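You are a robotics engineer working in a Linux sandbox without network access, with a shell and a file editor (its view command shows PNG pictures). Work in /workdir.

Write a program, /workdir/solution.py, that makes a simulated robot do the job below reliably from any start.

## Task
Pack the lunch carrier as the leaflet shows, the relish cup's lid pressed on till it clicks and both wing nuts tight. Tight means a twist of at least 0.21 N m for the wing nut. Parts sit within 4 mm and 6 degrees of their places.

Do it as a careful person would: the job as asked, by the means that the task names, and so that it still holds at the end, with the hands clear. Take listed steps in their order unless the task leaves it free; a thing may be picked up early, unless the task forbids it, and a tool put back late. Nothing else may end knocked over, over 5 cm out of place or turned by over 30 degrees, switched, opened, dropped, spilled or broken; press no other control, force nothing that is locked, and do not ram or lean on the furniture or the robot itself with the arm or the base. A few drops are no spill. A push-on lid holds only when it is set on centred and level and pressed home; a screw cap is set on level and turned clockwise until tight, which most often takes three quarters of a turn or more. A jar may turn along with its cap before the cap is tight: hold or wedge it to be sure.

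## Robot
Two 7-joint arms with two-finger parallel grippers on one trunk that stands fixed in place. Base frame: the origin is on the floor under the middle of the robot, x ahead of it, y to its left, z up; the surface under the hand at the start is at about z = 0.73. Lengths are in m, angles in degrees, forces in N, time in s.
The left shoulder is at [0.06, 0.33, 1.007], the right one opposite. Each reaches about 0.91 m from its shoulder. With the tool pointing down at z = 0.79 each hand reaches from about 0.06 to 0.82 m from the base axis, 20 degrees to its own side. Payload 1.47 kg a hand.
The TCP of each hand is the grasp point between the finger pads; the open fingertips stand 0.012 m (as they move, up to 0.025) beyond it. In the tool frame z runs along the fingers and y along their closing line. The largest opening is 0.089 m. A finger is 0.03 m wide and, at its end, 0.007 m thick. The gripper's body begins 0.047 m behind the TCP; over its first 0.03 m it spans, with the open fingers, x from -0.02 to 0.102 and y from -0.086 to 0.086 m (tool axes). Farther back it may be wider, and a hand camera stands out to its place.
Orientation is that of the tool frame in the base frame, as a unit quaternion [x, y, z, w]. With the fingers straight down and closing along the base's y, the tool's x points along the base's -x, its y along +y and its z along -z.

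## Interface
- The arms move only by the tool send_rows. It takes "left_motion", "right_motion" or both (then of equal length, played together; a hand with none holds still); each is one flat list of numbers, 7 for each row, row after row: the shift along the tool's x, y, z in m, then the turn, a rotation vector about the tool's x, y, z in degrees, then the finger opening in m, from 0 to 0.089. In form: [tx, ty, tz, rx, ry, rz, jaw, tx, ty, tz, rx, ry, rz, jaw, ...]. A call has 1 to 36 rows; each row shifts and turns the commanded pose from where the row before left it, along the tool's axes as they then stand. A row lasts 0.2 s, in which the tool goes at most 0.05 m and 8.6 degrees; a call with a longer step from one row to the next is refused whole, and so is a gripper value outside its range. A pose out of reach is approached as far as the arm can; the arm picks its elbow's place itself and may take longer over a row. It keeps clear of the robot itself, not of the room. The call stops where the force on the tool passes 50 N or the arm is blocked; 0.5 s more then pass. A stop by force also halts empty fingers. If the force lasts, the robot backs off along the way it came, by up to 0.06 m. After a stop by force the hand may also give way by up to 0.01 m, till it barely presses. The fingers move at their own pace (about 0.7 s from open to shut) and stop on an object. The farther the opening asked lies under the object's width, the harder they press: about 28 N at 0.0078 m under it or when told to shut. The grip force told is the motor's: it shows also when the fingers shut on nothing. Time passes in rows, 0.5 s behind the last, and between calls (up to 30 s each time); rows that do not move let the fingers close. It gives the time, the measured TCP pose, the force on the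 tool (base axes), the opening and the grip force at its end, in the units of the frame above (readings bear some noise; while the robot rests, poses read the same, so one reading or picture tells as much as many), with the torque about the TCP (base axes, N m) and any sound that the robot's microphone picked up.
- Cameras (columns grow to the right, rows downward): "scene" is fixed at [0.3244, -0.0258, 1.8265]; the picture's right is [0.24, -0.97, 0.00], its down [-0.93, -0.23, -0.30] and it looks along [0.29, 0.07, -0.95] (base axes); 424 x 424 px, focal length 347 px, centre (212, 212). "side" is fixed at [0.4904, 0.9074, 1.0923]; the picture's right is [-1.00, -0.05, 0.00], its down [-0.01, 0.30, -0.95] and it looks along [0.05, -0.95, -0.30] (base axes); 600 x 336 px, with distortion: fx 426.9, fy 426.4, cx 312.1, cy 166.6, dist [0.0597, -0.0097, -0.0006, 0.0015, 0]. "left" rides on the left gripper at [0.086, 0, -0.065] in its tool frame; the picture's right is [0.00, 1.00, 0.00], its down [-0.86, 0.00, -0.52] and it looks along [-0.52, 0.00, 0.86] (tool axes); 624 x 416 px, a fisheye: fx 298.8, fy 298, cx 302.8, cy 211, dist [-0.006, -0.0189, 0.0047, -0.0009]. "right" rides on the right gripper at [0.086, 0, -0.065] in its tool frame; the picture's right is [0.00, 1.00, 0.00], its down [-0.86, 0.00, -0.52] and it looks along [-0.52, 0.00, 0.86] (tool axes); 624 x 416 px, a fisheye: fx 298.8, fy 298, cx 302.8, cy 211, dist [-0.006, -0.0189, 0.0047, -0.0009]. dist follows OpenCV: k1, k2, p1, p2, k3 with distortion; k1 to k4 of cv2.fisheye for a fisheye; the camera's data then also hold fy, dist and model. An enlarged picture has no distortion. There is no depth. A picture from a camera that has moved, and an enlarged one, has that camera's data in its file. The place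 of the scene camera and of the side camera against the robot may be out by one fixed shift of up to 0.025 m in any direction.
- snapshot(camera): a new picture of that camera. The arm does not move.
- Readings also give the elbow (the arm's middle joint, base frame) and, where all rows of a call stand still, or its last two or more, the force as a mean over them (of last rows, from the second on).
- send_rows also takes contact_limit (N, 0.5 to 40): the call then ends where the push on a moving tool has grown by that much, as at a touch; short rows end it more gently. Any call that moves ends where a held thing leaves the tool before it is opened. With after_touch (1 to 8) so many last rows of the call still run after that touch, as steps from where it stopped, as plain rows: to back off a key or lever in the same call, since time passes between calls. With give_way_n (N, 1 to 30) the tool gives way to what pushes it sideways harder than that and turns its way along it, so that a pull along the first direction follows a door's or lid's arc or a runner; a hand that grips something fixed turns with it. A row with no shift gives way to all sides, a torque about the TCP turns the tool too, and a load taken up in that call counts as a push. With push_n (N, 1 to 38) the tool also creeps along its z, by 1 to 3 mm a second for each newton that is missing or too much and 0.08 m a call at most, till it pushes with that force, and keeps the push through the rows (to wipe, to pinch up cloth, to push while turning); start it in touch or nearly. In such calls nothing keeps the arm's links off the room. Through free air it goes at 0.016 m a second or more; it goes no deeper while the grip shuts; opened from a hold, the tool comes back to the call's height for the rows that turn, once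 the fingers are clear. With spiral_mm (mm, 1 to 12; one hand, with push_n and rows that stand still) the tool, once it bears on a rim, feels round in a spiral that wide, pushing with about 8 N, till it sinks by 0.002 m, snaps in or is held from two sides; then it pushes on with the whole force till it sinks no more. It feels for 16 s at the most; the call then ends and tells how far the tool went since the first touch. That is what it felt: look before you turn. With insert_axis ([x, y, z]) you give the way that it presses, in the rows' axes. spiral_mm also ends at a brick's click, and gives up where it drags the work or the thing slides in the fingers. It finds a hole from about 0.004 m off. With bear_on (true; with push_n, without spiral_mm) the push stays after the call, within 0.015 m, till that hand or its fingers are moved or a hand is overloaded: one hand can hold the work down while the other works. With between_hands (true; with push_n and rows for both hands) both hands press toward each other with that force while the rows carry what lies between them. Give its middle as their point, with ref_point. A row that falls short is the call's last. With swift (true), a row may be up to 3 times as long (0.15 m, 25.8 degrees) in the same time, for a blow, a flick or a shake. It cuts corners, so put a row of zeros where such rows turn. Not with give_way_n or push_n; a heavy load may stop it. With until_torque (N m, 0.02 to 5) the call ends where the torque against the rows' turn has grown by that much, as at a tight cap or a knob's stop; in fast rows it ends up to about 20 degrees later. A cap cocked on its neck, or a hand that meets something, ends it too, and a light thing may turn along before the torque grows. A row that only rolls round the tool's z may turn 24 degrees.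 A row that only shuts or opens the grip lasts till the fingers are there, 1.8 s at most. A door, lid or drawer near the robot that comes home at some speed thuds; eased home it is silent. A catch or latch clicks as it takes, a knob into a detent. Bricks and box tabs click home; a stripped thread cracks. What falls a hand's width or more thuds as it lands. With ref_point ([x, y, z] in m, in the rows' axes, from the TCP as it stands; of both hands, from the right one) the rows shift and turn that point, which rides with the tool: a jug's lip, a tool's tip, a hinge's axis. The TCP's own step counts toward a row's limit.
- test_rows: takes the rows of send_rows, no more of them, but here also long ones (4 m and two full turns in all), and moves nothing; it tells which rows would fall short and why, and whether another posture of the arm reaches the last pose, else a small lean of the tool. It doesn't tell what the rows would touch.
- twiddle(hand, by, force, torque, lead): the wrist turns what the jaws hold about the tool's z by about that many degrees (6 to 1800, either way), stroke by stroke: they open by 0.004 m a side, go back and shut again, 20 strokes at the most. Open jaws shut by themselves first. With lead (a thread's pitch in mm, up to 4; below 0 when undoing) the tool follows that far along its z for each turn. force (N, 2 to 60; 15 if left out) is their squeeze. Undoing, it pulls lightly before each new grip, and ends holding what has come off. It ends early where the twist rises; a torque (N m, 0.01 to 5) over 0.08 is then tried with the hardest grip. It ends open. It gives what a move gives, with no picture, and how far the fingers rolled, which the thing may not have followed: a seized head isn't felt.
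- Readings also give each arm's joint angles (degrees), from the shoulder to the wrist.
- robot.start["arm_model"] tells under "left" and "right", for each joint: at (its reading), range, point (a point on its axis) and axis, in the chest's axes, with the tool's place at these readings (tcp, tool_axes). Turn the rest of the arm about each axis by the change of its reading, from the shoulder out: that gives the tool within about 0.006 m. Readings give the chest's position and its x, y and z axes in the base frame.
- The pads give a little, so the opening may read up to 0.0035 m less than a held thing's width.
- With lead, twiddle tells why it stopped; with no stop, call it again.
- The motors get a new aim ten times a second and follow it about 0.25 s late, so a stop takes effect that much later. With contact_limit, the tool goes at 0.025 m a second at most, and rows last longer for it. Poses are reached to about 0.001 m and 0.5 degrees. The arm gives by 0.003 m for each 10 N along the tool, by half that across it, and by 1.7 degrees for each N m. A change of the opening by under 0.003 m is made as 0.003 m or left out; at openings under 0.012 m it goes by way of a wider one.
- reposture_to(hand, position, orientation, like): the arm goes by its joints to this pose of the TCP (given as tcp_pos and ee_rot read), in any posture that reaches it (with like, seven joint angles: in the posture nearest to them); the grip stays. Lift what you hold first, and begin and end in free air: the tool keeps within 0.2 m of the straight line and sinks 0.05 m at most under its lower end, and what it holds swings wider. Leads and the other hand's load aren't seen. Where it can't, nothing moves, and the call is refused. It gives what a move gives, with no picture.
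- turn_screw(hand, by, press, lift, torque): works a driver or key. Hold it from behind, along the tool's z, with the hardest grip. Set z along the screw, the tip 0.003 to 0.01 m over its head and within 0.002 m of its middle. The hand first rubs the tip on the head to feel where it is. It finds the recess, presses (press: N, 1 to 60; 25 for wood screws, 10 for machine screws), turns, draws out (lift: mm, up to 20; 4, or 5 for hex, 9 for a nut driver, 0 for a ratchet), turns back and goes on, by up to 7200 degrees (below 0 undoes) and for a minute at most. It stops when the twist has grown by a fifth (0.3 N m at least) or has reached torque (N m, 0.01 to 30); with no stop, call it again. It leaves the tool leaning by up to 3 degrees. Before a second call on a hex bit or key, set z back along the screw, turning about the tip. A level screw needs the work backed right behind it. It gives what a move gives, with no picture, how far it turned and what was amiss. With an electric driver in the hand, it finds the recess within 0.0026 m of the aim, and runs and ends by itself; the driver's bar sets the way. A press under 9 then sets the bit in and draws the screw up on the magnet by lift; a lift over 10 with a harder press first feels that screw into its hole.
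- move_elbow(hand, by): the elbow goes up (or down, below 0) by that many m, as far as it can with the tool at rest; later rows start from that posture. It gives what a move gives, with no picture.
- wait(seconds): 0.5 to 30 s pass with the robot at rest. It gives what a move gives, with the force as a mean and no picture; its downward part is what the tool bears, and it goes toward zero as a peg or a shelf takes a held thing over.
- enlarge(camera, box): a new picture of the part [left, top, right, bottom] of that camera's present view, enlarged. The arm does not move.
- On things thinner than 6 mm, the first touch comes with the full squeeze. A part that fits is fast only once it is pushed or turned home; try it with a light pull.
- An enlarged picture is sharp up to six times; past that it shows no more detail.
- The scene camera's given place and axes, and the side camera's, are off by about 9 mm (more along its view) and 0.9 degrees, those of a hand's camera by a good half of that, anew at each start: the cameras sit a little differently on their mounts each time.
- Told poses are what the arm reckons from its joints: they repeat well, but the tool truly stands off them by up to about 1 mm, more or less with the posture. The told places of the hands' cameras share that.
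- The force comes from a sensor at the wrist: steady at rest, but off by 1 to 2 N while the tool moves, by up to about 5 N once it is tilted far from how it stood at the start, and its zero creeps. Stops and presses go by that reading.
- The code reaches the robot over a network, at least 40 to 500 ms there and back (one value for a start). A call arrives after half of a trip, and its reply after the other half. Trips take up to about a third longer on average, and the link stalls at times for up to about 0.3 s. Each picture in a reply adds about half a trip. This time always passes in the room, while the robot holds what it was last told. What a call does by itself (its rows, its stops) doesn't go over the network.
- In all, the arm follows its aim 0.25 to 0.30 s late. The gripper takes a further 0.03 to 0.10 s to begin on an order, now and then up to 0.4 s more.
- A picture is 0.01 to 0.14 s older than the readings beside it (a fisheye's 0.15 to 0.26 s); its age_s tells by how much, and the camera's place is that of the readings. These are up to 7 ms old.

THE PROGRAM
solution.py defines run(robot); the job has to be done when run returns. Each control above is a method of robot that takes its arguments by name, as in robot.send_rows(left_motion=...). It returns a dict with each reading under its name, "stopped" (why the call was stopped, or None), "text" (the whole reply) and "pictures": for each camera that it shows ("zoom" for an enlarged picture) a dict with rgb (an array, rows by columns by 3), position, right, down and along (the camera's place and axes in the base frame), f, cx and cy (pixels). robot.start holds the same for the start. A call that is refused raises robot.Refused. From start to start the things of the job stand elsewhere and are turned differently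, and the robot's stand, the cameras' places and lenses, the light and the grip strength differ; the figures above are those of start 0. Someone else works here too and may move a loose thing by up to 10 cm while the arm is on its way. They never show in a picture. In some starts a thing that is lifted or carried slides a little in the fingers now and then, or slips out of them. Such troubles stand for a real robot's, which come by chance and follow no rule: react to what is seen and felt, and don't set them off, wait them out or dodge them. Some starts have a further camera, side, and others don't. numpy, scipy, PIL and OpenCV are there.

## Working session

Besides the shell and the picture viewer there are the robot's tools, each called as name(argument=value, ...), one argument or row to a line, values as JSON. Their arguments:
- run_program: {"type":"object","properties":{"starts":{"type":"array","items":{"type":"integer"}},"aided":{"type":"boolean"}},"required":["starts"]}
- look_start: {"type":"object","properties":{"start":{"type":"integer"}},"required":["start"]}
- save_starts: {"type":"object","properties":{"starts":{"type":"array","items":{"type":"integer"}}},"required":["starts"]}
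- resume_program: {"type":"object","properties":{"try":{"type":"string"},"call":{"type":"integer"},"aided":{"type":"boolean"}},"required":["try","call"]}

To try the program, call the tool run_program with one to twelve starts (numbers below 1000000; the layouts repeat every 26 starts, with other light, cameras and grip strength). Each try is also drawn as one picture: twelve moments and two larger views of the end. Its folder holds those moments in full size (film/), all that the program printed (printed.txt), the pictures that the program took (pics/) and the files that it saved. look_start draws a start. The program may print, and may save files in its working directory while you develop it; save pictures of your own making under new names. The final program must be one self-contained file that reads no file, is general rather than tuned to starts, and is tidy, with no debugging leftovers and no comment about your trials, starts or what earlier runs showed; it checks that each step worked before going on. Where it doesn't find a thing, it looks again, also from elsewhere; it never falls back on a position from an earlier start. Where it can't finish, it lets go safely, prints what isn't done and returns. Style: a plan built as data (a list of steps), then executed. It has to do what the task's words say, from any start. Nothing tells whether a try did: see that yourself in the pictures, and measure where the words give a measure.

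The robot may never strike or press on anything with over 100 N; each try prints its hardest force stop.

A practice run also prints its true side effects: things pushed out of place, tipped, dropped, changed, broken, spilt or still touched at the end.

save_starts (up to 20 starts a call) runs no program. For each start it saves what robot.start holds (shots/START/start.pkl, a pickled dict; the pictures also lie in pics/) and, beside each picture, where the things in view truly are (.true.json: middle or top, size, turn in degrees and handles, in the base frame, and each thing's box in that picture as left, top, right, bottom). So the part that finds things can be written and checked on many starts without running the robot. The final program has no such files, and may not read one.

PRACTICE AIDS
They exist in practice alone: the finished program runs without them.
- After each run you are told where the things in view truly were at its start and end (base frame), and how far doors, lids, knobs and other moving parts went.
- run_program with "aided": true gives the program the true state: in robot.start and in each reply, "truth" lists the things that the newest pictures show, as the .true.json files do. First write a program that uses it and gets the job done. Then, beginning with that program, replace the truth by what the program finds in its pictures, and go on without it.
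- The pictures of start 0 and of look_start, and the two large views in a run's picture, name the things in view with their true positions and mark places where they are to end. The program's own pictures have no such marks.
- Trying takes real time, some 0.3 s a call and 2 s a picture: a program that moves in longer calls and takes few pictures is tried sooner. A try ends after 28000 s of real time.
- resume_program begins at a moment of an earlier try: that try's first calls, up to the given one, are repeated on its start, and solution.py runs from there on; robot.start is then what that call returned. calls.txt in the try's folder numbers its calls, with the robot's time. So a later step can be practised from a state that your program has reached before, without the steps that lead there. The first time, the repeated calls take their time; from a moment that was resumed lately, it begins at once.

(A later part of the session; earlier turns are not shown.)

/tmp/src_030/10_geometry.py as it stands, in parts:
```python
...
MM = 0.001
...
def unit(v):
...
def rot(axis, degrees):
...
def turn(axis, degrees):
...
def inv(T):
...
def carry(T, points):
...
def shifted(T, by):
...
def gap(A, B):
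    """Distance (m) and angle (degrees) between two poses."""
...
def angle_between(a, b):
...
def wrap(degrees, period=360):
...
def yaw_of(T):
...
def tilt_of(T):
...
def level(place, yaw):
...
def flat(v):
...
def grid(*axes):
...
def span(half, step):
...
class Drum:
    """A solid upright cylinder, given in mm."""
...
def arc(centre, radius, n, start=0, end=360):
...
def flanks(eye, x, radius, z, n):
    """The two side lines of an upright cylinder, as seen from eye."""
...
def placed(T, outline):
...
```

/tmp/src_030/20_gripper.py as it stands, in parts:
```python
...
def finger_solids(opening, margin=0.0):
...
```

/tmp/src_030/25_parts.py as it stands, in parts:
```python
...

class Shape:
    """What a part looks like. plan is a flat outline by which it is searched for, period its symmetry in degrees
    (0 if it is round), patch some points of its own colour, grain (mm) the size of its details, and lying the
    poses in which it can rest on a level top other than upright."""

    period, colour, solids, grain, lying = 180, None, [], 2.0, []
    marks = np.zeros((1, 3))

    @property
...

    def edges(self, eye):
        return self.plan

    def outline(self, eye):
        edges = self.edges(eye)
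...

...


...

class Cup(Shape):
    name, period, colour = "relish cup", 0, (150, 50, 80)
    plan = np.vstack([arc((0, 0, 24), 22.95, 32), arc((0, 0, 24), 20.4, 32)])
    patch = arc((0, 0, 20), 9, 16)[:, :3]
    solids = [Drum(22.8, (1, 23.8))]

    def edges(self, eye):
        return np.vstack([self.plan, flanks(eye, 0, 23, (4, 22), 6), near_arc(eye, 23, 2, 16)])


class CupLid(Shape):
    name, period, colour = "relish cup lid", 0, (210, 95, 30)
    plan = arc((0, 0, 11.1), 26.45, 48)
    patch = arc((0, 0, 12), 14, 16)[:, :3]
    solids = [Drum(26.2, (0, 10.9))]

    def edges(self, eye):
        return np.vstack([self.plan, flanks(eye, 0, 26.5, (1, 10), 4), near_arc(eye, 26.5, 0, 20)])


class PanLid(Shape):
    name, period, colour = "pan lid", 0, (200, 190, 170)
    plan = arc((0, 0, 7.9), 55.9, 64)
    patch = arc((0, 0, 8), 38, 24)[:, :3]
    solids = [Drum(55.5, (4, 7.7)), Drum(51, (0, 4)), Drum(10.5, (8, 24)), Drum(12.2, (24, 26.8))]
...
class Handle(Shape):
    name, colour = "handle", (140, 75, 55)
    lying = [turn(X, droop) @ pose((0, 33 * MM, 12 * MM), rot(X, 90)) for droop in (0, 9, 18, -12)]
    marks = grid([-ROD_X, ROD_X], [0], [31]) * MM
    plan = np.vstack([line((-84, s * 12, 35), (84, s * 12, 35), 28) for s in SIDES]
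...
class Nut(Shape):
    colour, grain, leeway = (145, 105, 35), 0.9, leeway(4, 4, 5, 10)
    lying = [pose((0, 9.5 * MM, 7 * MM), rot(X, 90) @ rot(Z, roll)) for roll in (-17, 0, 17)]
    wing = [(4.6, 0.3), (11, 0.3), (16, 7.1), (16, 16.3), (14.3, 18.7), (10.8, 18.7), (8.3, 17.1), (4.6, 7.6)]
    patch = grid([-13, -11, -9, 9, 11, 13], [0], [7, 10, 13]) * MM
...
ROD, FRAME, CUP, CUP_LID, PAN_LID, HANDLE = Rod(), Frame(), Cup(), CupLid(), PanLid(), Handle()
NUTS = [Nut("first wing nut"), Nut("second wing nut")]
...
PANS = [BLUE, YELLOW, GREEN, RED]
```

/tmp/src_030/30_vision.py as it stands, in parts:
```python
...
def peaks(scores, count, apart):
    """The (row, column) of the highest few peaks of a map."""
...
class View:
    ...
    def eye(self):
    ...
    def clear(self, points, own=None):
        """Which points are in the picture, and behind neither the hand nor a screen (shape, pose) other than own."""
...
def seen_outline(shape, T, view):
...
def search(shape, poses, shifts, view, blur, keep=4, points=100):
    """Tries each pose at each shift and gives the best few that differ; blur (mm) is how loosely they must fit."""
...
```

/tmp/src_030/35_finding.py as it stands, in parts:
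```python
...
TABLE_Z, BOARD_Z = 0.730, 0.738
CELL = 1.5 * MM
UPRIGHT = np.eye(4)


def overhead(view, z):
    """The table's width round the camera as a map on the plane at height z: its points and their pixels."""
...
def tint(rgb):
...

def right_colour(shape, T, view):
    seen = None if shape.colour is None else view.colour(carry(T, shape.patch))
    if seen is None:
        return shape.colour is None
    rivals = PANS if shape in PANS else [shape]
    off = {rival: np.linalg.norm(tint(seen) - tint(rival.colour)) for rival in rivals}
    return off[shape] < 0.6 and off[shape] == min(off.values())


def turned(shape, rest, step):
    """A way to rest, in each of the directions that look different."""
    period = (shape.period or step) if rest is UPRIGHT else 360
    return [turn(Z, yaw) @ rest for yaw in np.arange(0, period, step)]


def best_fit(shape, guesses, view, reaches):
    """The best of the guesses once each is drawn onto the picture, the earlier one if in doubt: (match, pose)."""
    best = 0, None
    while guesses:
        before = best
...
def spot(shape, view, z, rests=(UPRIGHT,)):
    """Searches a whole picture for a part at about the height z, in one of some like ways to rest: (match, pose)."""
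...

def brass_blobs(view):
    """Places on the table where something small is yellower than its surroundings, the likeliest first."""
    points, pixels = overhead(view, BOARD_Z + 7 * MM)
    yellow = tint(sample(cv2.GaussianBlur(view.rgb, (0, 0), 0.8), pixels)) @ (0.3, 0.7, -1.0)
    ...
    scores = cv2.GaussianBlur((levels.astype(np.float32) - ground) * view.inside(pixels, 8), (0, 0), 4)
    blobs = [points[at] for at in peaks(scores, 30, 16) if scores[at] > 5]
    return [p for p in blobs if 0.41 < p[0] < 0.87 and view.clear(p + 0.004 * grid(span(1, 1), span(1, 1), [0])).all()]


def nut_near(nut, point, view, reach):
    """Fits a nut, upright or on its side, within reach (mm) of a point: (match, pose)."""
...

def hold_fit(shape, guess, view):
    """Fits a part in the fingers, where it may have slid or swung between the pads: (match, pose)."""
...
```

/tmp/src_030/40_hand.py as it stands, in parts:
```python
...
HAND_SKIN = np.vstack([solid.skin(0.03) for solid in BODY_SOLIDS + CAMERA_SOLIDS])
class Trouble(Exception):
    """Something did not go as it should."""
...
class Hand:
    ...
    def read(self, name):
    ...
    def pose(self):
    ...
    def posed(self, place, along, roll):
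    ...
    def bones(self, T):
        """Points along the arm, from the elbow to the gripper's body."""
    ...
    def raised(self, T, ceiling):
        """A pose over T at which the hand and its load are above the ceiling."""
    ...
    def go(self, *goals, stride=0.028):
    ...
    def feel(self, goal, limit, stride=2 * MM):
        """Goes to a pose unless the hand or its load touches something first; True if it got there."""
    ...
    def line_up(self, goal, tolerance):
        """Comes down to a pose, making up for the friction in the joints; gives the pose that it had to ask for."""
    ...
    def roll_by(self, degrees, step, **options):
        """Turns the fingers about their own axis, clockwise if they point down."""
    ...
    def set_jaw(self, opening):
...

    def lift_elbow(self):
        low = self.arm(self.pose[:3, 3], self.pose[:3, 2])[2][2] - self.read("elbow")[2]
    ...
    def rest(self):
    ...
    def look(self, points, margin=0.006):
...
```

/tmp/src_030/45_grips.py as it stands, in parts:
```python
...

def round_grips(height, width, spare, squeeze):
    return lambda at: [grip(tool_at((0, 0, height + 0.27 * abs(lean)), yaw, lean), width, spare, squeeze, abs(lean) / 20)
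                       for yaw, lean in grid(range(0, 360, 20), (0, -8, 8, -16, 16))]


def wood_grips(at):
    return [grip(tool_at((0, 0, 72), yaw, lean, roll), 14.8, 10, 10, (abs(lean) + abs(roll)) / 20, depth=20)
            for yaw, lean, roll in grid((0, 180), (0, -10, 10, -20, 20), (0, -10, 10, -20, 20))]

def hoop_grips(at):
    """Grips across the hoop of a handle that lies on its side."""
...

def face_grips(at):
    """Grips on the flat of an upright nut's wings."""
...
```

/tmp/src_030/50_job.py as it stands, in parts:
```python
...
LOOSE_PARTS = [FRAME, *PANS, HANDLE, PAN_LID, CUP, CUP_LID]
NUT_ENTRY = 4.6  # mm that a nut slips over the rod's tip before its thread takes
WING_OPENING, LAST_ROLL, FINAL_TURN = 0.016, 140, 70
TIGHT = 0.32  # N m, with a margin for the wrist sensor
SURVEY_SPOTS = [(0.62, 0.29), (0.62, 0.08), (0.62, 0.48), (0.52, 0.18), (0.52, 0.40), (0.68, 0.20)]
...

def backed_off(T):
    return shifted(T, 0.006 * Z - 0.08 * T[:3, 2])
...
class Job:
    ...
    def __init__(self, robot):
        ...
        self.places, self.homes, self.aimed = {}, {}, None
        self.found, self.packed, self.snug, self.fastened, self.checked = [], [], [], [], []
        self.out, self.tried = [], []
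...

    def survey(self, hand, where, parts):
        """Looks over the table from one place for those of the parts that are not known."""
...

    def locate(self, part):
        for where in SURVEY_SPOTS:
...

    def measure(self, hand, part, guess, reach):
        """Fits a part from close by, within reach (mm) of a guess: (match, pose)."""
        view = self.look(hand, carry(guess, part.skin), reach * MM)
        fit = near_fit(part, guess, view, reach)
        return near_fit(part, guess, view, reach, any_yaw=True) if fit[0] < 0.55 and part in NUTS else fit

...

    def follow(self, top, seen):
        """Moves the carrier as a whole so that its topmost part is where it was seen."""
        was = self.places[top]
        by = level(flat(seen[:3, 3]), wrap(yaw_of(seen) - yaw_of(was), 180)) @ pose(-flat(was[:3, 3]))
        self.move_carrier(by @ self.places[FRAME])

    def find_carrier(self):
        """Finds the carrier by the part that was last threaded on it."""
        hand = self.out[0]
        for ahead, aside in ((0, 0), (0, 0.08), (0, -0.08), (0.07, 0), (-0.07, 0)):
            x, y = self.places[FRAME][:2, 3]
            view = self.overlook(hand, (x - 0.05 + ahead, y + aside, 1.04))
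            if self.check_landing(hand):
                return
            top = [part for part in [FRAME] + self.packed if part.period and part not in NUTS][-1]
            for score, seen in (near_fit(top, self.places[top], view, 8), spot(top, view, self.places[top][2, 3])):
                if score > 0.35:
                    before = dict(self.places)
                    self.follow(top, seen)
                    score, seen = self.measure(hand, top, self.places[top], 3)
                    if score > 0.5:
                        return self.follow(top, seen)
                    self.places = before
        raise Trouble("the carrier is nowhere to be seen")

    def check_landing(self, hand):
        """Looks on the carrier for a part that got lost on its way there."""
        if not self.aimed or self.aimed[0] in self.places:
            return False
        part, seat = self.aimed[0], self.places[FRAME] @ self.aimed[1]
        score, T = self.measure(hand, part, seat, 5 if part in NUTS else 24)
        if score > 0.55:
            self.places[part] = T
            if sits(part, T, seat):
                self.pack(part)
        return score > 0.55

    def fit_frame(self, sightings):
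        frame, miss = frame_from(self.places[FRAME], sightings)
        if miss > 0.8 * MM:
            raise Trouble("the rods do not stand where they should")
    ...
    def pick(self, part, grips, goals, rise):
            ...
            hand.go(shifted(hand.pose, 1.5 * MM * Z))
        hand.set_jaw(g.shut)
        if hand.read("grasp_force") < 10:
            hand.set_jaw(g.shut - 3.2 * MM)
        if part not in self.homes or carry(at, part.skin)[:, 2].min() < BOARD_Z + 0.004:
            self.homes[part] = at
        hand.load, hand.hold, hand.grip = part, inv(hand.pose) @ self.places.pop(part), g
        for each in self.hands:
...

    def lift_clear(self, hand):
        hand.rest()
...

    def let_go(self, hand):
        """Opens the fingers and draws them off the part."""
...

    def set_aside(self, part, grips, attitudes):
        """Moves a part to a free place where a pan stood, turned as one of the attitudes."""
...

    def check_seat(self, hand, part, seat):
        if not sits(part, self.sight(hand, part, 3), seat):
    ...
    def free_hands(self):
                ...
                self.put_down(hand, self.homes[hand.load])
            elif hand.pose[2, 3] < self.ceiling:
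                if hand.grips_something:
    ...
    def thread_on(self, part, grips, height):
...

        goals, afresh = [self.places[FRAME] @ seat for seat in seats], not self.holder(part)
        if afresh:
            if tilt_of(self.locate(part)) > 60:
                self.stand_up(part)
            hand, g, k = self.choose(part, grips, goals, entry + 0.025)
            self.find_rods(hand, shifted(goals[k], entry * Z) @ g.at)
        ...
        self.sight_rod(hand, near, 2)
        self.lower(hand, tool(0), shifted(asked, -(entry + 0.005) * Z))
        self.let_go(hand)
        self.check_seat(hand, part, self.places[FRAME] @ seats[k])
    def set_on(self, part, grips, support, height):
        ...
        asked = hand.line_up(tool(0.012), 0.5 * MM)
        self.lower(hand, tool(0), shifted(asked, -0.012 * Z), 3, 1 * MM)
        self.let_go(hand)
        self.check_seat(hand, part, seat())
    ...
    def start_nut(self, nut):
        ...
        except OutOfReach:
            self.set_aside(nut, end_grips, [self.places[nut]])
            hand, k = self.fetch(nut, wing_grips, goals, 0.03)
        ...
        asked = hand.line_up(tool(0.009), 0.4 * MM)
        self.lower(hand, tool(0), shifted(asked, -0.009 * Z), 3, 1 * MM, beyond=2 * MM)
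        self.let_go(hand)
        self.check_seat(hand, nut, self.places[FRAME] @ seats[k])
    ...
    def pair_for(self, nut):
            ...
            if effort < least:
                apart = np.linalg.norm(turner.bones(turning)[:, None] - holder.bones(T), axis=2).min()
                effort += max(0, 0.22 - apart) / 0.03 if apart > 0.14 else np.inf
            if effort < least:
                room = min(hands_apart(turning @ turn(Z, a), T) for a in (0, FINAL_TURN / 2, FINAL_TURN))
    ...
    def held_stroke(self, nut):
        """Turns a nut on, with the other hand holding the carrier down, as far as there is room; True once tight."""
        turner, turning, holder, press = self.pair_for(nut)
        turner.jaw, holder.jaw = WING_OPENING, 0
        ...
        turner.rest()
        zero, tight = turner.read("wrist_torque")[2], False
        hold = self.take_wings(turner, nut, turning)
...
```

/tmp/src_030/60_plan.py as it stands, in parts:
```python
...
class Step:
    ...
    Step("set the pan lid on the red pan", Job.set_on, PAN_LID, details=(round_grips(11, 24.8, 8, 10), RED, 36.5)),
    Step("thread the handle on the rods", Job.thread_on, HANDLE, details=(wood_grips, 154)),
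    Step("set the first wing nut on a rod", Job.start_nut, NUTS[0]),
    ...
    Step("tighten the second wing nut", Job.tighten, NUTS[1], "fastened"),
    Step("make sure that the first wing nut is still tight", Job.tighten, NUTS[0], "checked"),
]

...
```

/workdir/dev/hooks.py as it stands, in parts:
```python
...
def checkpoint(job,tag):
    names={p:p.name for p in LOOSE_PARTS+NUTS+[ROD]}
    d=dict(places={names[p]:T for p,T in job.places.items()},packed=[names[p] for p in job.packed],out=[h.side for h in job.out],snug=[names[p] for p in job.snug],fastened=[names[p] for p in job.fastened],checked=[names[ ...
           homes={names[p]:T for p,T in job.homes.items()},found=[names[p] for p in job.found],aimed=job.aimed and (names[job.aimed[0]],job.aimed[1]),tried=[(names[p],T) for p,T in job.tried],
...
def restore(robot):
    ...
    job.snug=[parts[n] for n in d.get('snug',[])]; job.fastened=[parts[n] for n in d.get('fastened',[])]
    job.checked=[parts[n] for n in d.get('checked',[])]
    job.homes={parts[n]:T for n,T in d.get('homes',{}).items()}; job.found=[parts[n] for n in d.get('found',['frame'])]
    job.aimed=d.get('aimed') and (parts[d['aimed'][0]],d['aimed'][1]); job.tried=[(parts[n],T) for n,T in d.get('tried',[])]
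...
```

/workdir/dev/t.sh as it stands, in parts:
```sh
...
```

```bash
cd /workdir; dev/t.sh 029_start102 400 600 150 | head -50; cat dev/fith2.py | head -60; ls runs/029_start102/v04[4-9]* runs/029_start102/v05*
```

```text
[404 615s] lined [ 0.3  0.1 -0.2] asked [-0.5 -0.1 -0.7]
[405 618s] feel False load [579.5  33.9 885.7] y-100.2 t0.3 F [-0.7 -0.4  1.2]
[411 624s] sight pan lid [579.7  33.7 885.7] y-100.2 t0.2 q0.93
[411 624s] #### thread the handle on the rods
[411 624s] == handle right grip [-0.   2.2 84.3] y180.0 t170.0 at [ 735.2 -210.5  737.6] y89.8 t0.4
[418 637s] sight handle [ 734.8 -211.2  736.2] y89.8 t0.1 q0.87
[418 637s] == handle right grip [ 0.  -0.  84.5] y-0.0 t180.0 at [ 734.8 -211.2  736.2] y89.8 t0.1
[424 650s] sight handle [ 734.7 -210.2  736.8] y89.8 t0.4 q0.80
[426 654s] feel True tool [ 734.2 -209.5  820.1] y90.1 t179.4 F [-0.8  0.1  0.8]
[431 658s] hold vs plan [-2.  -1.   1.5 -0.8  0.3  0.2] q0.82 jaw 15.2 21.7
[432 661s] SOUND ['heard: thud'] []
[432 661s] stop: stopped in row 7 (right hand): the held thing left the tool; the commanded pose is now the measured one
[432 661s] >>> Could not thread the handle on the rods: the right arm was stopped: stopped in row 7 (right hand): the held thing left the tool; the co
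[432 661s] #### look over the table and find the frame
[440 674s] survey l (0.62, 0.29) handle:0.31 known 8
[446 684s] survey r (0.62, 0.29)  known 8
[451 691s] follow red pan [580.9  33.1 852.7] y-2.2 t3.1 q0.00 frame [580.7  33.  730.5] y177.9 t0.0
[452 691s] follow red pan [580.4  35.1 850.1] y-2.0 t0.5 q0.75 frame [580.2  35.  730.5] y178.1 t0.0
[452 691s] #### thread the handle on the rods
[456 699s] survey r (0.62, 0.29) handle:0.13 known 8
[462 709s] survey l (0.62, 0.29) handle:0.35 known 8
[466 715s] survey l (0.62, 0.08) handle:0.36 known 8
[473 730s] survey r (0.62, 0.08) handle:0.28 known 8
[477 737s] survey r (0.62, 0.48) handle:0.31 known 8
[483 747s] survey l (0.62, 0.48) handle:0.13 known 8
[487 754s] survey l (0.52, 0.18) handle:0.21 known 8
[493 765s] survey r (0.52, 0.18) handle:0.27 known 8
[497 771s] survey r (0.52, 0.4) handle:0.08 known 8
[503 780s] survey l (0.52, 0.4) handle:0.27 known 8
[507 786s] survey l (0.68, 0.2) handle:0.27 known 8
[513 798s] survey r (0.68, 0.2) handle:0.31 known 8
[513 798s] >>> Could not thread the handle on the rods: the handle is nowhere to be seen.
[513 798s] #### look over the table and find the frame
[519 810s] survey l (0.62, 0.29) handle:0.29 known 8
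[525 820s] survey r (0.62, 0.29) handle:0.19 known 8
[530 827s] follow red pan [580.4  33.4 852.4] y-2.3 t3.2 q0.00 frame [580.2  33.2 730.5] y177.8 t0.0
[531 827s] follow red pan [580.4  35.4 850. ] y-2.0 t0.9 q0.76 frame [580.2  35.2 730.5] y178.1 t0.0
[531 827s] #### thread the handle on the rods
[535 834s] survey r (0.62, 0.29)  known 8
[541 845s] survey l (0.62, 0.29) handle:0.29 known 8
[545 851s] survey l (0.62, 0.08) handle:0.34 known 8
[551 864s] survey r (0.62, 0.08) handle:0.28 known 8
[555 872s] survey r (0.62, 0.48) handle:0.32 known 8
[561 882s] survey l (0.62, 0.48) handle:0.20 known 8
[565 889s] survey l (0.52, 0.18) handle:0.20 known 8
[571 900s] survey r (0.52, 0.18) handle:0.27 known 8
[575 906s] survey r (0.52, 0.4) handle:0.13 known 8
[581 915s] survey l (0.52, 0.4) handle:0.31 known 8
[585 922s] survey l (0.68, 0.2) handle:0.33 known 8
[592 935s] survey r (0.68, 0.2) handle:0.33 known 8
exec(open('/workdir/dev/lib.py').read())
V=pickle.load(open('/tmp/hv.pkl','rb')); W=[]
for a,n,r,T in V:
    v=View(dict(r['picture'],rgb=cv2.imdecode(r['picture']['rgb'],1)),r['mount'],r['opening']); v.rec=r; W.append((a,n,v,T))
first={}
for WOOD_END,WOOD_R in ((21,6.3),(21.4,6.3),(21.2,6.6),(21.6,6.0)):
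    print(WOOD_END,WOOD_R); ims=[]
    for a,n,v,T in W:
        inhand=v.opening<.02
        if inhand: first.setdefault(a,v.rec['hold']); g=v.tool@first[a]
        else: g=level((*carry(T,35*MM*Z)[:2],.738 if T[2,3]<.8 else .8853),yaw_of(T))
        q,F=near_fit(HANDLE,g,v,3); d=V6(inv(g)@F); d[:3]=(carry(inv(g)@F,35*MM*Z)-35*MM*Z)*1000
        print('  ',a,n,'H' if inhand else ' ',f'{q:.2f}',d.round(1)); ims.append(draw(v,placed(F,seen_outline(HANDLE,F,v))))
    if WOOD_END==21.4: sheet(ims[5:11],3,.95)
runs/029_start102/v0440.jpg
runs/029_start102/v0446.jpg
runs/029_start102/v0450.jpg
runs/029_start102/v0451.jpg
runs/029_start102/v0452.jpg
runs/029_start102/v0456.jpg
runs/029_start102/v0462.jpg
runs/029_start102/v0466.jpg
runs/029_start102/v0473.jpg
runs/029_start102/v0477.jpg
runs/029_start102/v0483.jpg
runs/029_start102/v0487.jpg
runs/029_start102/v0493.jpg
runs/029_start102/v0497.jpg
runs/029_start102/v0503.jpg
runs/029_start102/v0507.jpg
runs/029_start102/v0513.jpg
runs/029_start102/v0519.jpg
runs/029_start102/v0525.jpg
runs/029_start102/v0529.jpg
runs/029_start102/v0530.jpg
runs/029_start102/v0531.jpg
runs/029_start102/v0535.jpg
runs/029_start102/v0541.jpg
runs/029_start102/v0545.jpg
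runs/029_start102/v0551.jpg
runs/029_start102/v0555.jpg
runs/029_start102/v0561.jpg
runs/029_start102/v0565.jpg
runs/029_start102/v0571.jpg
runs/029_start102/v0575.jpg
runs/029_start102/v0581.jpg
runs/029_start102/v0585.jpg
runs/029_start102/v0592.jpg
runs/029_start102/v0598.jpg
```

```bash
cd /workdir; cat > /tmp/h.py <<'EOF'
exec(open('/workdir/dev/lib.py').read())
ims=[];labs=[]
for run,ns in (('030_start117',(387,391,397,421)),('030_start109',(733,737))):
    V=load(run)
    for n in ns:
        v=V[n]; q,T,_=v.rec['fits']['handle']; ims.append(draw(v,placed(T,seen_outline(HANDLE,T,v)))); labs.append(f'{run} {n} {q:.2f}')
sheet(ims,3,1,labs)
EOF
python /tmp/h.py
```

```text
(no output)
```

View /tmp/m.png

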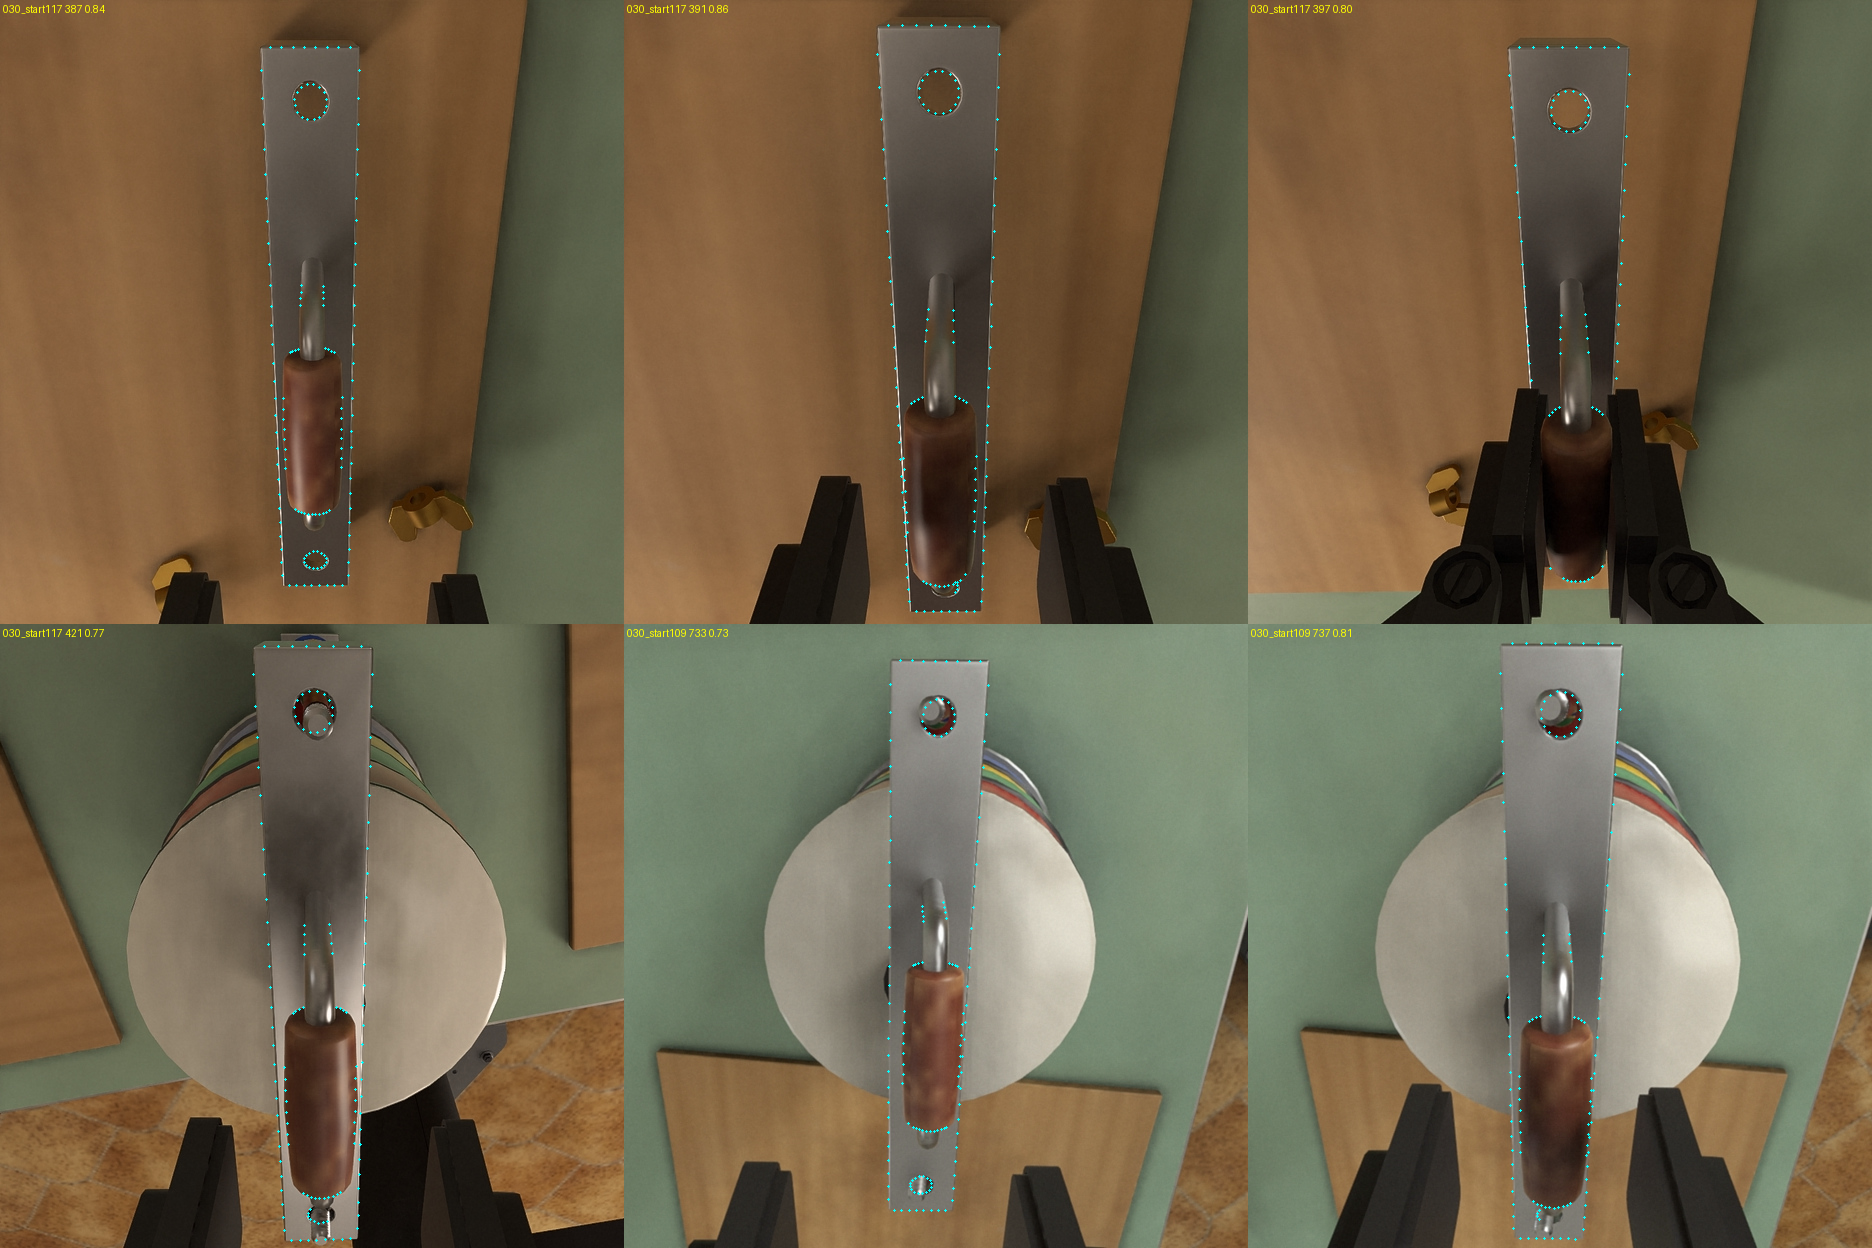

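```bash
cd /workdir; cat > /tmp/e1.py <<'EOF'
exec(open('/workdir/dev/ed.py').read())
# ---- parts
sub('25_parts.py','''    (0 if it is round), patch some points of its own colour, grain (mm) the size of its details, and lying the
    poses in which it can rest on a level top other than upright."""

    period, colour, solids, grain, lying = 180, None, [], 2.0, []
    marks = np.zeros((1, 3))
''','''    (0 if it is round), patch some points of its own colour and grain (mm) the size of its details. fallen holds
    groups of like poses in which it can rest on a level top other than upright."""

    period, colour, solids, grain, fallen = 180, None, [], 2.0, []
    marks = patch = np.zeros((1, 3))
''')
sub('25_parts.py','''    def edges(self, eye):
        return self.plan

''','''    def paint(self, eye):
        """Some points on the side that faces the eye, and their colour."""
        return self.patch, self.colour

''')
sub('25_parts.py','''class Shape:
''','''def toppled(height, radius):
    """How a round part rests upside down, and how on its side."""
    return [[pose(height * MM * Z, rot(X, 180))], [pose(np.array([0, height / 2, radius]) * MM, rot(X, 90))]]


class Shape:
''')
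between('25_parts.py','class Cup(Shape):','class PanLid','''class Cup(Shape):
    name, period, colour, fallen = "relish cup", 0, (150, 50, 80), toppled(24, 23)
    plan = np.vstack([arc((0, 0, 24), 22.95, 32), arc((0, 0, 24), 20.4, 32)])
    patch = arc((0, 0, 20), 9, 16)[:, :3]
    solids = [Drum(22.8, (2.2, 23.8)), Drum(20.8, (0.2, 2.2))]

    def paint(self, eye):
        return (self.patch, self.colour) if angle_between(eye, Z) < 70 else (self.patch - 16 * MM * Z, (200, 185, 165))

    def edges(self, eye):
        return np.vstack([self.plan, flanks(eye, 0, 23, (4, 22), 6), arc((0, 0, 2), 23, 34), arc((0, 0, 0), 21, 30)])


class CupLid(Shape):
    name, period, colour, fallen = "relish cup lid", 0, (210, 95, 30), toppled(12, 26.5)
    plan = arc((0, 0, 11.1), 26.45, 48)
    patch = arc((0, 0, 8), 12, 16)[:, :3]
    solids = [Drum(26.2, (0.2, 10.9))]

    def edges(self, eye):
        return np.vstack([self.plan, flanks(eye, 0, 26.5, (1, 10), 4), arc((0, 0, 0), 26.5, 44), arc((0, 0, 0), 23.2, 44)])


''')
sub('25_parts.py','''    lying = [turn(X, droop) @ pose((0, 33 * MM, 12 * MM), rot(X, 90)) for droop in (0, 9, 18, -12)]
''','''    fallen = [[turn(X, droop) @ pose((0, 33 * MM, 12 * MM), rot(X, 90)) for droop in (0, 9, 18, -12)]]
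''')
sub('25_parts.py','''    lying = [pose((0, 9.5 * MM, 7 * MM), rot(X, 90) @ rot(Z, roll)) for roll in (-17, 0, 17)]
''','''    fallen = [[pose((0, 9.5 * MM, 7 * MM), rot(X, 90) @ rot(Z, roll)) for roll in (-17, 0, 17)]]
''')
# ---- finding
sub('35_finding.py','''UPRIGHT = np.eye(4)
''','''UPRIGHT = np.eye(4)
NO_FIT = 0, None
''')
between('35_finding.py','def right_colour','def best_fit','''def right_colour(shape, T, view):
    patch, colour = shape.paint(carry(inv(T), view.eye))
    seen = None if colour is None else view.colour(carry(T, patch))
    if seen is None:
        return colour is None
    rivals = [pan.colour for pan in PANS if shape in PANS]
    off = np.linalg.norm(tint([colour] + rivals) - tint(seen), axis=1)
    return off[0] < 0.6 and off[0] == off.min()


def turned(shape, rest, step):
    """A way to rest, in each of the directions that look different."""
    period = (shape.period or step) if abs(rest[2, 2]) > 0.9 else 360
    return [turn(Z, yaw) @ rest for yaw in np.arange(0, period, step)]


''')
sub('35_finding.py','    best = 0, None\n','    best = NO_FIT\n')
sub('35_finding.py','''def brass_blobs(view):
    """Places on the table where something small is yellower than its surroundings, the likeliest first."""
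    points, pixels = overhead(view, BOARD_Z + 7 * MM)''','''def brass_blobs(view, z):
    """Places at the height z where something small is yellower than its surroundings, the likeliest first."""
    points, pixels = overhead(view, z + 7 * MM)''')
sub('35_finding.py','''    blobs = [points[at] for at in peaks(scores, 30, 16) if scores[at] > 5]
    return [p for p in blobs if 0.41 < p[0] < 0.87 and view.clear(p + 0.004 * grid(span(1, 1), span(1, 1), [0])).all()]
''','''    blobs = [points[at] for at in peaks(scores, 30, 16) if scores[at] > 5]
    around = 4 * MM * grid(span(1, 1), span(1, 1), [0])
    return [p - 7 * MM * Z for p in blobs if 0.41 < p[0] < 0.87 and view.clear(p + around).all()]
''')
between('35_finding.py','def nut_near','def hold_fit','''def nut_near(nut, foot, view):
    """Fits a nut, upright or on its side, that lies close to a point: (match, pose)."""
    shifts = grid(span(8, 1), span(8, 1), [0]) * MM
    guesses = [T for rest in [UPRIGHT] + nut.fallen[0] for T in
               search(nut, [shifted(T, foot) for T in turned(nut, rest, 10)], shifts, view, 1.0, keep=2, points=60)]
    return best_fit(nut, guesses, view, (2, 1.5, 1, 0.7, 0.4))


def rest_near(shape, guess, view, z, rests):
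    """Fits a part that lies about as guessed at the height z, in one of some like ways to rest: (match, pose)."""
    middle = carry(guess, shape.skin.mean(0))
    shifts = grid(span(9, 1.5), span(9, 1.5), (-8, -4, 0)) * MM
    poses = [level((*middle[:2], z), yaw_of(guess) + off) @ rest for off in span(6, 3) for rest in rests]
    return best_fit(shape, [guess] + search(shape, poses, shifts, view, 1.0, keep=6), view, (4, 3, 2, 1.2, 0.7, 0.4))


def near_fit(shape, guess, view, reach, swing=0):
    """Fits a part that is within reach (mm) of a guess, and turned by as many degrees or by swing: (match, pose)."""
    step = min(reach / 4, shape.grain)
    angles = span(max(reach, swing), reach / 3) if shape.period else [0]
    turns = [pose(guess[:3, 3], rot(Z, a) @ guess[:3, :3]) for a in angles]
    shifts = grid(span(reach, step), span(reach, step), [0]) * MM
    guesses = search(shape, turns, shifts, view, step / 2)
    return best_fit(shape, [guess] + guesses, view, shape.grain * np.array([1.5, 1, 0.6, 0.35, 0.2]))


''')
# ---- grips
between('45_grips.py','def round_grips','def wood_grips','''def round_grips(height, width, spare, squeeze):
    return lambda at: [grip(tool_at(rot(Z, yaw) @ (aside, 0, height + 0.27 * abs(lean)), yaw, lean), width, spare, squeeze,
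                            abs(lean) / 20 + abs(aside) / 8)
                       for yaw, lean, aside in grid(range(0, 360, 20), (0, -8, 8, -16, 16), (0, -10, 10))]


''')
between('45_grips.py','def hoop_grips','def face_grips','''def from_above(at, tools, *sizes, **options):
    """Grips in those of some tool poses that point steeply down where the part lies."""
    slants = [angle_between(at[:3, :3] @ T[:3, 2], -Z) for T in tools]
    return [grip(T, *sizes, slant / 30, **options) for T, slant in zip(tools, slants) if slant < 26]


def rim_grips(part, width, heights):
    """Grips across a round part that lies upside down or on its side, with the fingertips at these two heights."""
    tools = [turn(Z, spin) @ inv(rests[0]) @ tool_at((0, 0, height + 0.27 * abs(lean)), yaw, lean)
             for rests, height in zip(part.fallen, heights)
             for spin, yaw, lean in grid(range(0, 360, 12), (90, 270), span(16, 8))]
    return lambda at: from_above(at, tools, width, 4, 3)


def hoop_grips(at):
    """Grips across the hoop of a handle that lies on its side."""
    tools = [tool_at((0, 0, 56), yaw, lean) for yaw, lean in grid((90, 270), span(120, 7.5))]
    return from_above(at, tools, 66, 9, 10, depth=3, grounded=True)


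''')
open('/workdir/src/45_grips.py','a').write('''

FALLEN_GRIPS = {CUP: rim_grips(CUP, 46, (6, 16)), CUP_LID: rim_grips(CUP_LID, 53, (2.5, 19)), HANDLE: hoop_grips}
''')
# ---- job
J='50_job.py'
sub(J,'TIGHT = 0.32  # N m, with a margin for the wrist sensor','TIGHT = 0.38  # N m, with a margin for the wrist sensor and the friction of the thread')
sub(J,'NUT_ENTRY = 4.6 ','LID_TOP = 165  # mm from the foot of the frame to the top of the pan lid\nNUT_ENTRY = 4.6 ')
sub(J,'''def backed_off(T):''','''def crowding(hand, T, other, U):
    """0 if two arms keep well apart at these poses, and infinite if they would meet."""
    apart = np.linalg.norm(hand.bones(T)[:, None] - other.bones(U), axis=2).min()
    return max(0, 0.22 - apart) / 0.03 if apart > 0.14 else np.inf


def backed_off(T):''')
sub(J,'''                apart = np.linalg.norm(turner.bones(turning)[:, None] - holder.bones(T), axis=2).min()
                effort += max(0, 0.22 - apart) / 0.03 if apart > 0.14 else np.inf
''','''                effort += crowding(turner, turning, holder, T)
''')
sub(J,'self.found, self.packed, self.snug, self.fastened, self.checked = [], [], [], [], []','self.found, self.packed, self.snug, self.fastened = [], [], [], []')
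between(J,'    def survey(self','    def locate','''    def seek(self, hand, view, part, z):
        """Searches a wide picture for a part at about the height z, and looks closer at what is small or may have
        fallen over: (match, pose)."""
        view.screens = [(other, T) for other, T in self.places.items() if other in self.packed + NUTS]
        if part in NUTS:
            fits = (nut_near(part, blob, self.look(hand, [blob], 0.03)) for blob in brass_blobs(view, z)[:5])
            return next((fit for fit in fits if fit[0] > 0.55), NO_FIT)
        if not (part.fallen and part in self.homes):
            return spot(part, view, z)
        most, best = 0, NO_FIT
        for rests in [[UPRIGHT]] + part.fallen:
            score, T = spot(part, view, z, rests)
            if score > 0.4:
                close = self.look(hand, carry(T, part.skin), 0.02)
                score, T = rest_near(part, T, close, z, rests)
                if score > 0.55 and right_colour(part, T, close):
                    evidence = (score - 0.45) * len(seen_outline(part, T, close))
                    most, best = (evidence, (score, T)) if evidence > most else (most, best)
        return best

    def survey(self, hand, where, parts):
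        """Looks over the table from one place for those of the parts that are not known."""
        view = self.overlook(hand, (where[0], 0.03 + where[1] * hand.outward, 1.0))
        for part in [p for p in parts if p not in self.places]:
            score, T = self.seek(hand, view, part, TABLE_Z if part is FRAME else BOARD_Z)
            if (score > (0.45 if part is FRAME else 0.55) and abs(T[1, 3] - view.eye[1]) < 0.36
                    and all(np.linalg.norm((T - other)[:2, 3]) > 0.02 for other in self.places.values())):
                self.places[part] = T

''')
sub(J,'''    def measure(self, hand, part, guess, reach):''','''    def measure(self, hand, part, guess, reach, swing=0):''')
sub(J,'''        fit = near_fit(part, guess, view, reach)
        return near_fit(part, guess, view, reach, any_yaw=True) if fit[0] < 0.55 and part in NUTS else fit''','''        fit = near_fit(part, guess, view, reach, swing)
        return near_fit(part, guess, view, reach, 90) if fit[0] < 0.55 and part in NUTS else fit''')
between(J,'    def follow(self','    def fit_frame','''    def follow(self, top, seen):
        """Moves the carrier as a whole so that a part at its top is where it was seen."""
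        was = self.places[top]
        yaw = wrap(yaw_of(seen) - yaw_of(was), 180) if top.period else 0
        self.move_carrier(level(flat(seen[:3, 3]), yaw) @ pose(-flat(was[:3, 3])) @ self.places[FRAME])

    def find_carrier(self):
        """Finds the carrier by its widest part in view, and measures it by the part that was last threaded on."""
        hand = self.out[0]
        for ahead, aside in ((0, 0), (0, 0.08), (0, -0.08), (0.07, 0), (-0.07, 0)):
            x, y = self.places[FRAME][:2, 3]
            view = self.overlook(hand, (x - 0.05 + ahead, y + aside, 1.04))
            if self.check_landing(hand, view):
                return
            top = [part for part in [FRAME] + self.packed if part in [FRAME, *PANS, HANDLE]][-1]
            mark = PAN_LID if PAN_LID in self.packed else top
            view.screens = [(part, T) for part, T in self.screens if part in NUTS]
            for score, seen in (near_fit(mark, self.places[mark], view, 8), spot(mark, view, self.places[mark][2, 3])):
                if score > (0.35 if mark is top else 0.6):
                    before = dict(self.places)
                    self.follow(mark, seen)
                    score, seen = self.measure(hand, top, self.places[top], 4, swing=0 if mark is top else 90)
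                    if score > 0.5:
                        return self.follow(top, seen)
                    self.places = before
        raise Trouble("the carrier is nowhere to be seen")

    def check_landing(self, hand, view):
        """Looks on the carrier for a part that got lost on its way there."""
        if not self.aimed or self.aimed[0] in self.places:
            return False
        part, seat = self.aimed[0], self.places[FRAME] @ self.aimed[1]
        top = min(seat[2, 3] + 8 * MM, self.places[FRAME][2, 3] + LID_TOP * MM)
        score, T = self.seek(hand, view, part, top) if part.fallen else NO_FIT
        if T is None:
            score, T = self.measure(hand, part, seat, 5 if part in NUTS else 24)
        if score > 0.55:
            self.places[part] = T
            if sits(part, T, seat):
                self.pack(part)
        return score > 0.55

''')
between(J,'    def lift_clear','    def let_go','''    def meeting(self, giver, taker, grips, goals, rise):
        """The pose in which a hand should hold its load out, and the other's grip that takes it on to a goal."""
        place, toward = np.array([0.55, 0.1 * giver.outward, 1.08]), -giver.outward * Y
        poses = [giver.posed(place, rot(Z, yaw) @ unit(toward - dip * Z), roll)
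                 for yaw, dip, roll in grid(span(30, 30), (0, 0.4, 1), span(135, 22.5))]
        poses = [(strain, P) for P in poses if np.isfinite(strain := giver.strain(P))]
        fingers = [solid.skin() for gape in (giver.jaw, giver.grip.opening) for solid in finger_solids(gape)]
        skin, least, choice = np.vstack([HAND_SKIN] + fingers) + place, np.inf, None
        for g in sorted(grips(UPRIGHT), key=lambda g: g.cost):
            cost, T = g.cost, shifted(giver.hold @ g.at, place)
            if cost < least:
                cost += self.cramp(T, g.opening, skin, -T[:3, 2], 3 * MM)
            if cost < least:
                cost += self.easiest(taker, [goal @ g.at for goal in goals], g.opening, self.obstacles(), rise)[0]
            for strain, P in poses if cost < least else []:
                T = P @ giver.hold @ g.at
                effort = cost + strain + max(taker.strain(T), taker.strain(backed_off(T)))
                if effort < least and (effort := effort + crowding(giver, P, taker, T)) < least:
                    least, choice = effort, (P, g)
        if choice is None:
            raise Trouble(f"the hands find no way to turn the {giver.load.name} upright")
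        return choice

    def hand_over(self, part, grips, goals, rise):
        """Takes up a fallen part with one hand and passes it to the other, which it gives, the right way up."""
        self.aimed = None
        giver = self.pick(part, FALLEN_GRIPS[part], [self.places[part]], 0.04)
        taker = next(hand for hand in self.hands if hand is not giver)
        self.check_hold(giver)
        held_out, g = self.meeting(giver, taker, grips, goals, rise)
        self.travel(giver, held_out)
        self.check_hold(giver)
        at, taker.jaw = giver.pose @ giver.hold, g.opening
        self.move(taker, backed_off(at @ g.at))
        taker.go(at @ g.at @ pose(-0.04 * Z))
        score, at = best_fit(part, [at], taker.look(carry(at, part.skin), 0.01), (4, 3, 2, 1.2, 0.7, 0.4))
        if score < 0.55:
            raise Trouble(f"the {taker.side} hand does not see the {part.name} in the other")
        if not taker.feel(at @ g.at, 5):
            raise Trouble(f"the fingers met something on their way round the {part.name}")
        taker.close(g)
        if not taker.grips_something:
            raise Trouble(f"the {taker.side} hand gets no hold of the {part.name}")
        taker.load, taker.hold, giver.load = part, inv(taker.pose) @ at, None
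        giver.set_jaw(giver.grip.opening)
        giver.go(giver.pose @ pose(-0.08 * Z), stride=0.012)
        self.park(giver)
        return taker

    def lift_clear(self, hand):
        hand.rest()
        hand.aim = hand.told
        hand.feel(hand.raised(hand.pose, self.ceiling), 12, stride=5 * MM)

    def has_fallen(self, part):
        return part in FALLEN_GRIPS and tilt_of(self.locate(part)) > 50

    def fetch(self, part, grips, goals, rise):
        """Has a part in a hand, ready for one of the goals on the carrier; gives the hand and that goal's index."""
        if hand := self.holder(part):
            self.lift_clear(hand)
        else:
            hand = (self.hand_over if self.has_fallen(part) else self.pick)(part, grips, goals, rise)
        self.check_hold(hand)
        k = self.easiest(hand, [goal @ inv(hand.hold) for goal in goals], hand.grip.opening, self.obstacles(), rise)[1]
        if k is None:
            raise Trouble(f"the {part.name} lies awkwardly in the fingers")
        self.aimed = part, inv(self.places[FRAME]) @ goals[k]
        return hand, k

    def lower(self, hand, tool, asked, asides, limit, stride, beyond=7 * MM):
        """Lowers a load to its seat; tool(rise) is the hand's pose that far over it, and asked what the arm needs for
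        tool(0). Where the load catches, it is set down again at each of the asides. Gives how high it stays."""
        for aside in [None] + asides:
            if aside is not None:
                lift = (hand.pose - tool(0))[2, 3] + 3 * MM
                asked = shifted(hand.line_up(shifted(tool(lift), aside), 0.6 * MM), -lift * Z)
            hand.feel(shifted(asked, -beyond * Z), limit, stride)
            if (hand.pose - tool(0))[2, 3] > SEATED:
                with contextlib.suppress(Trouble):
                    self.check_hold(hand)
            off = (hand.pose - tool(0))[:3, 3]
            if off[2] < SEATED and np.linalg.norm(off[:2]) < 1.4 * MM:
                break
        return off[2]

''')
sub(J,'''        hand.set_jaw(g.shut)
        if hand.read("grasp_force") < 10:
            hand.set_jaw(g.shut - 3.2 * MM)
''','''        hand.close(g)
''')
sub(J,'hand.load, hand.hold, hand.grip = part, inv(hand.pose) @ self.places.pop(part), g','hand.load, hand.hold = part, inv(hand.pose) @ self.places.pop(part)')
sub('40_hand.py','''    def lift_elbow(self):''','''    def close(self, grip):
        self.grip = grip
        self.set_jaw(grip.shut)
        if self.read("grasp_force") < 10:
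            self.set_jaw(grip.shut - 3.2 * MM)

    def lift_elbow(self):''')
sub(J,'WING_OPENING, LAST_ROLL','SEATED = 2.3 * MM\nAROUND = list(0.8 * MM * np.array([0 * X, X, -X, Y, -Y, 0 * X]))\nWING_OPENING, LAST_ROLL')
between(J,'    def set_aside(self','    def check_seat','''    def set_aside(self, part, grips):
        """Moves a part, turned as it is, to a free place where a pan stood."""
        others, at, self.aimed = self.obstacles(without=[part]), self.places[part], None
        points = carry(at, part.skin)
        foot = np.r_[points.mean(0)[:2], points[:, 2].min()]
        places = [np.r_[self.homes[pan][:2, 3], BOARD_Z] for pan in PANS]
        goals = [shifted(at, place - foot) for place in places if np.hypot(*(others - place)[:, :2].T).min() > 0.04]
        goal = goals[self.choose(part, grips, goals, 0.04)[2]]
        hand = self.pick(part, grips, [goal], 0.04)
        self.check_hold(hand)
        self.put_down(hand, goal)

''')
sub(J,'self.set_aside(nut, end_grips, [self.places[nut]])','self.set_aside(nut, end_grips)')
sub(J,'            elif hand.pose[2, 3] < self.ceiling:','            elif hand.pose[2, 3] < self.ceiling or tilt_of(hand.pose) < 150:')
sub(J,'''        goals, afresh = [self.places[FRAME] @ seat for seat in seats], not self.holder(part)
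        if afresh:
            if tilt_of(self.locate(part)) > 60:
                self.stand_up(part)
''','''        goals, afresh = [self.places[FRAME] @ seat for seat in seats], not (self.holder(part) or self.has_fallen(part))
        if afresh:
''')
sub(J,'''        self.lower(hand, tool(0), shifted(asked, -(entry + 0.005) * Z))
''','''        if self.lower(hand, tool, shifted(asked, -(entry + 0.005) * Z), [0 * X] * 2, 5, 4 * MM) > 8 * MM:
            raise Trouble(f"the {part.name} sticks on the rods")
''')
sub(J,'''        self.lower(hand, tool(0), shifted(asked, -0.012 * Z), 3, 1 * MM)
''','''        if self.lower(hand, tool, shifted(asked, -0.012 * Z), AROUND, 3, 1 * MM) > 2 * SEATED:
            raise Trouble(f"the {part.name} does not go down to its seat")
''')
sub(J,'''        self.lower(hand, tool(0), shifted(asked, -0.009 * Z), 3, 1 * MM, beyond=2 * MM)
''','''        if self.lower(hand, tool, shifted(asked, -0.009 * Z), AROUND, 3, 1 * MM, beyond=2 * MM) > SEATED:
            raise Trouble(f"the {nut.name} does not slip over the rod's tip")
''')
between(J,'        zero, tight = turner.read',None,'''        zero, twists = turner.read("wrist_torque")[2], [0, 0]
        hold = self.take_wings(turner, nut, turning)
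        while (min(twists[-2:]) < TIGHT and turner.roll(turner.pose) < LAST_ROLL
               and hands_apart(turner.pose @ turn(Z, 4), press) > 0.015):
            turner.roll_by(4, 2)
            twists.append(turner.read("wrist_torque")[2] - zero)
        if gap(turning, turner.pose)[1] > 30:
            self.fastened = [part for part in self.fastened if part not in NUTS]
        self.leave_wings(turner, nut, hold)
        holder.go(shifted(press, 0.006 * Z), backed_off(press), stride=8 * MM)
        self.park(holder)
        return min(twists[-2:]) >= TIGHT

    def tighten(self, nut):
        for _ in range(5):
            tight = self.held_stroke(nut)
            self.find_carrier()
            if tight:
                return self.fastened.append(nut)
        raise Trouble(f"the {nut.name} turns on without getting tight")
''')
sub(J,'''as far as there is room; True once tight."""''','''as far as there is room; True once tight.
        If it goes on by much, the other nut may have come slack and no longer counts as tight."""''')
P='60_plan.py'
for a,b in ((6,7),(44,45),(82,83),(120,121)): sub(P,f'(wall_grips, {a})',f'(wall_grips, {b})')
sub(P,'(wood_grips, 154)','(wood_grips, 155)')
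sub(P,'''    Step("make sure that the first wing nut is still tight", Job.tighten, NUTS[0], "checked"),\n''','')
s=open('/workdir/dev/hooks.py').read()
s=s.replace(",checked=[names[p] for p in job.checked]","").replace("    job.checked=[parts[n] for n in d.get('checked',[])]\n","")
s+='''trace(Job,'meeting',lambda j,r,giver,taker,*a: say('meeting',giver.side,V6(r[0]),'along',r[0][:3,2],'taker along',(r[0]@giver.hold@r[1].at)[:3,2]))
trace(Job,'seek',lambda j,r,h,view,part,z: say('seek',part.name,f'z{z*1000:.0f} q{r[0]:.2f}',P6(r[1])) if r[1] is not None and part in j.homes else 0)
trace(Hand,'close',lambda h,r,g: st(h,'closed'))
'''
open('/workdir/dev/hooks.py','w').write(s)
EOF
python /tmp/e1.py && ./build.sh dev/hooks.py dev/x9.py && python -m pyflakes src/*.py 2>/dev/null | grep -v "undefined name" | head
```

```text
2030 solution.py
```

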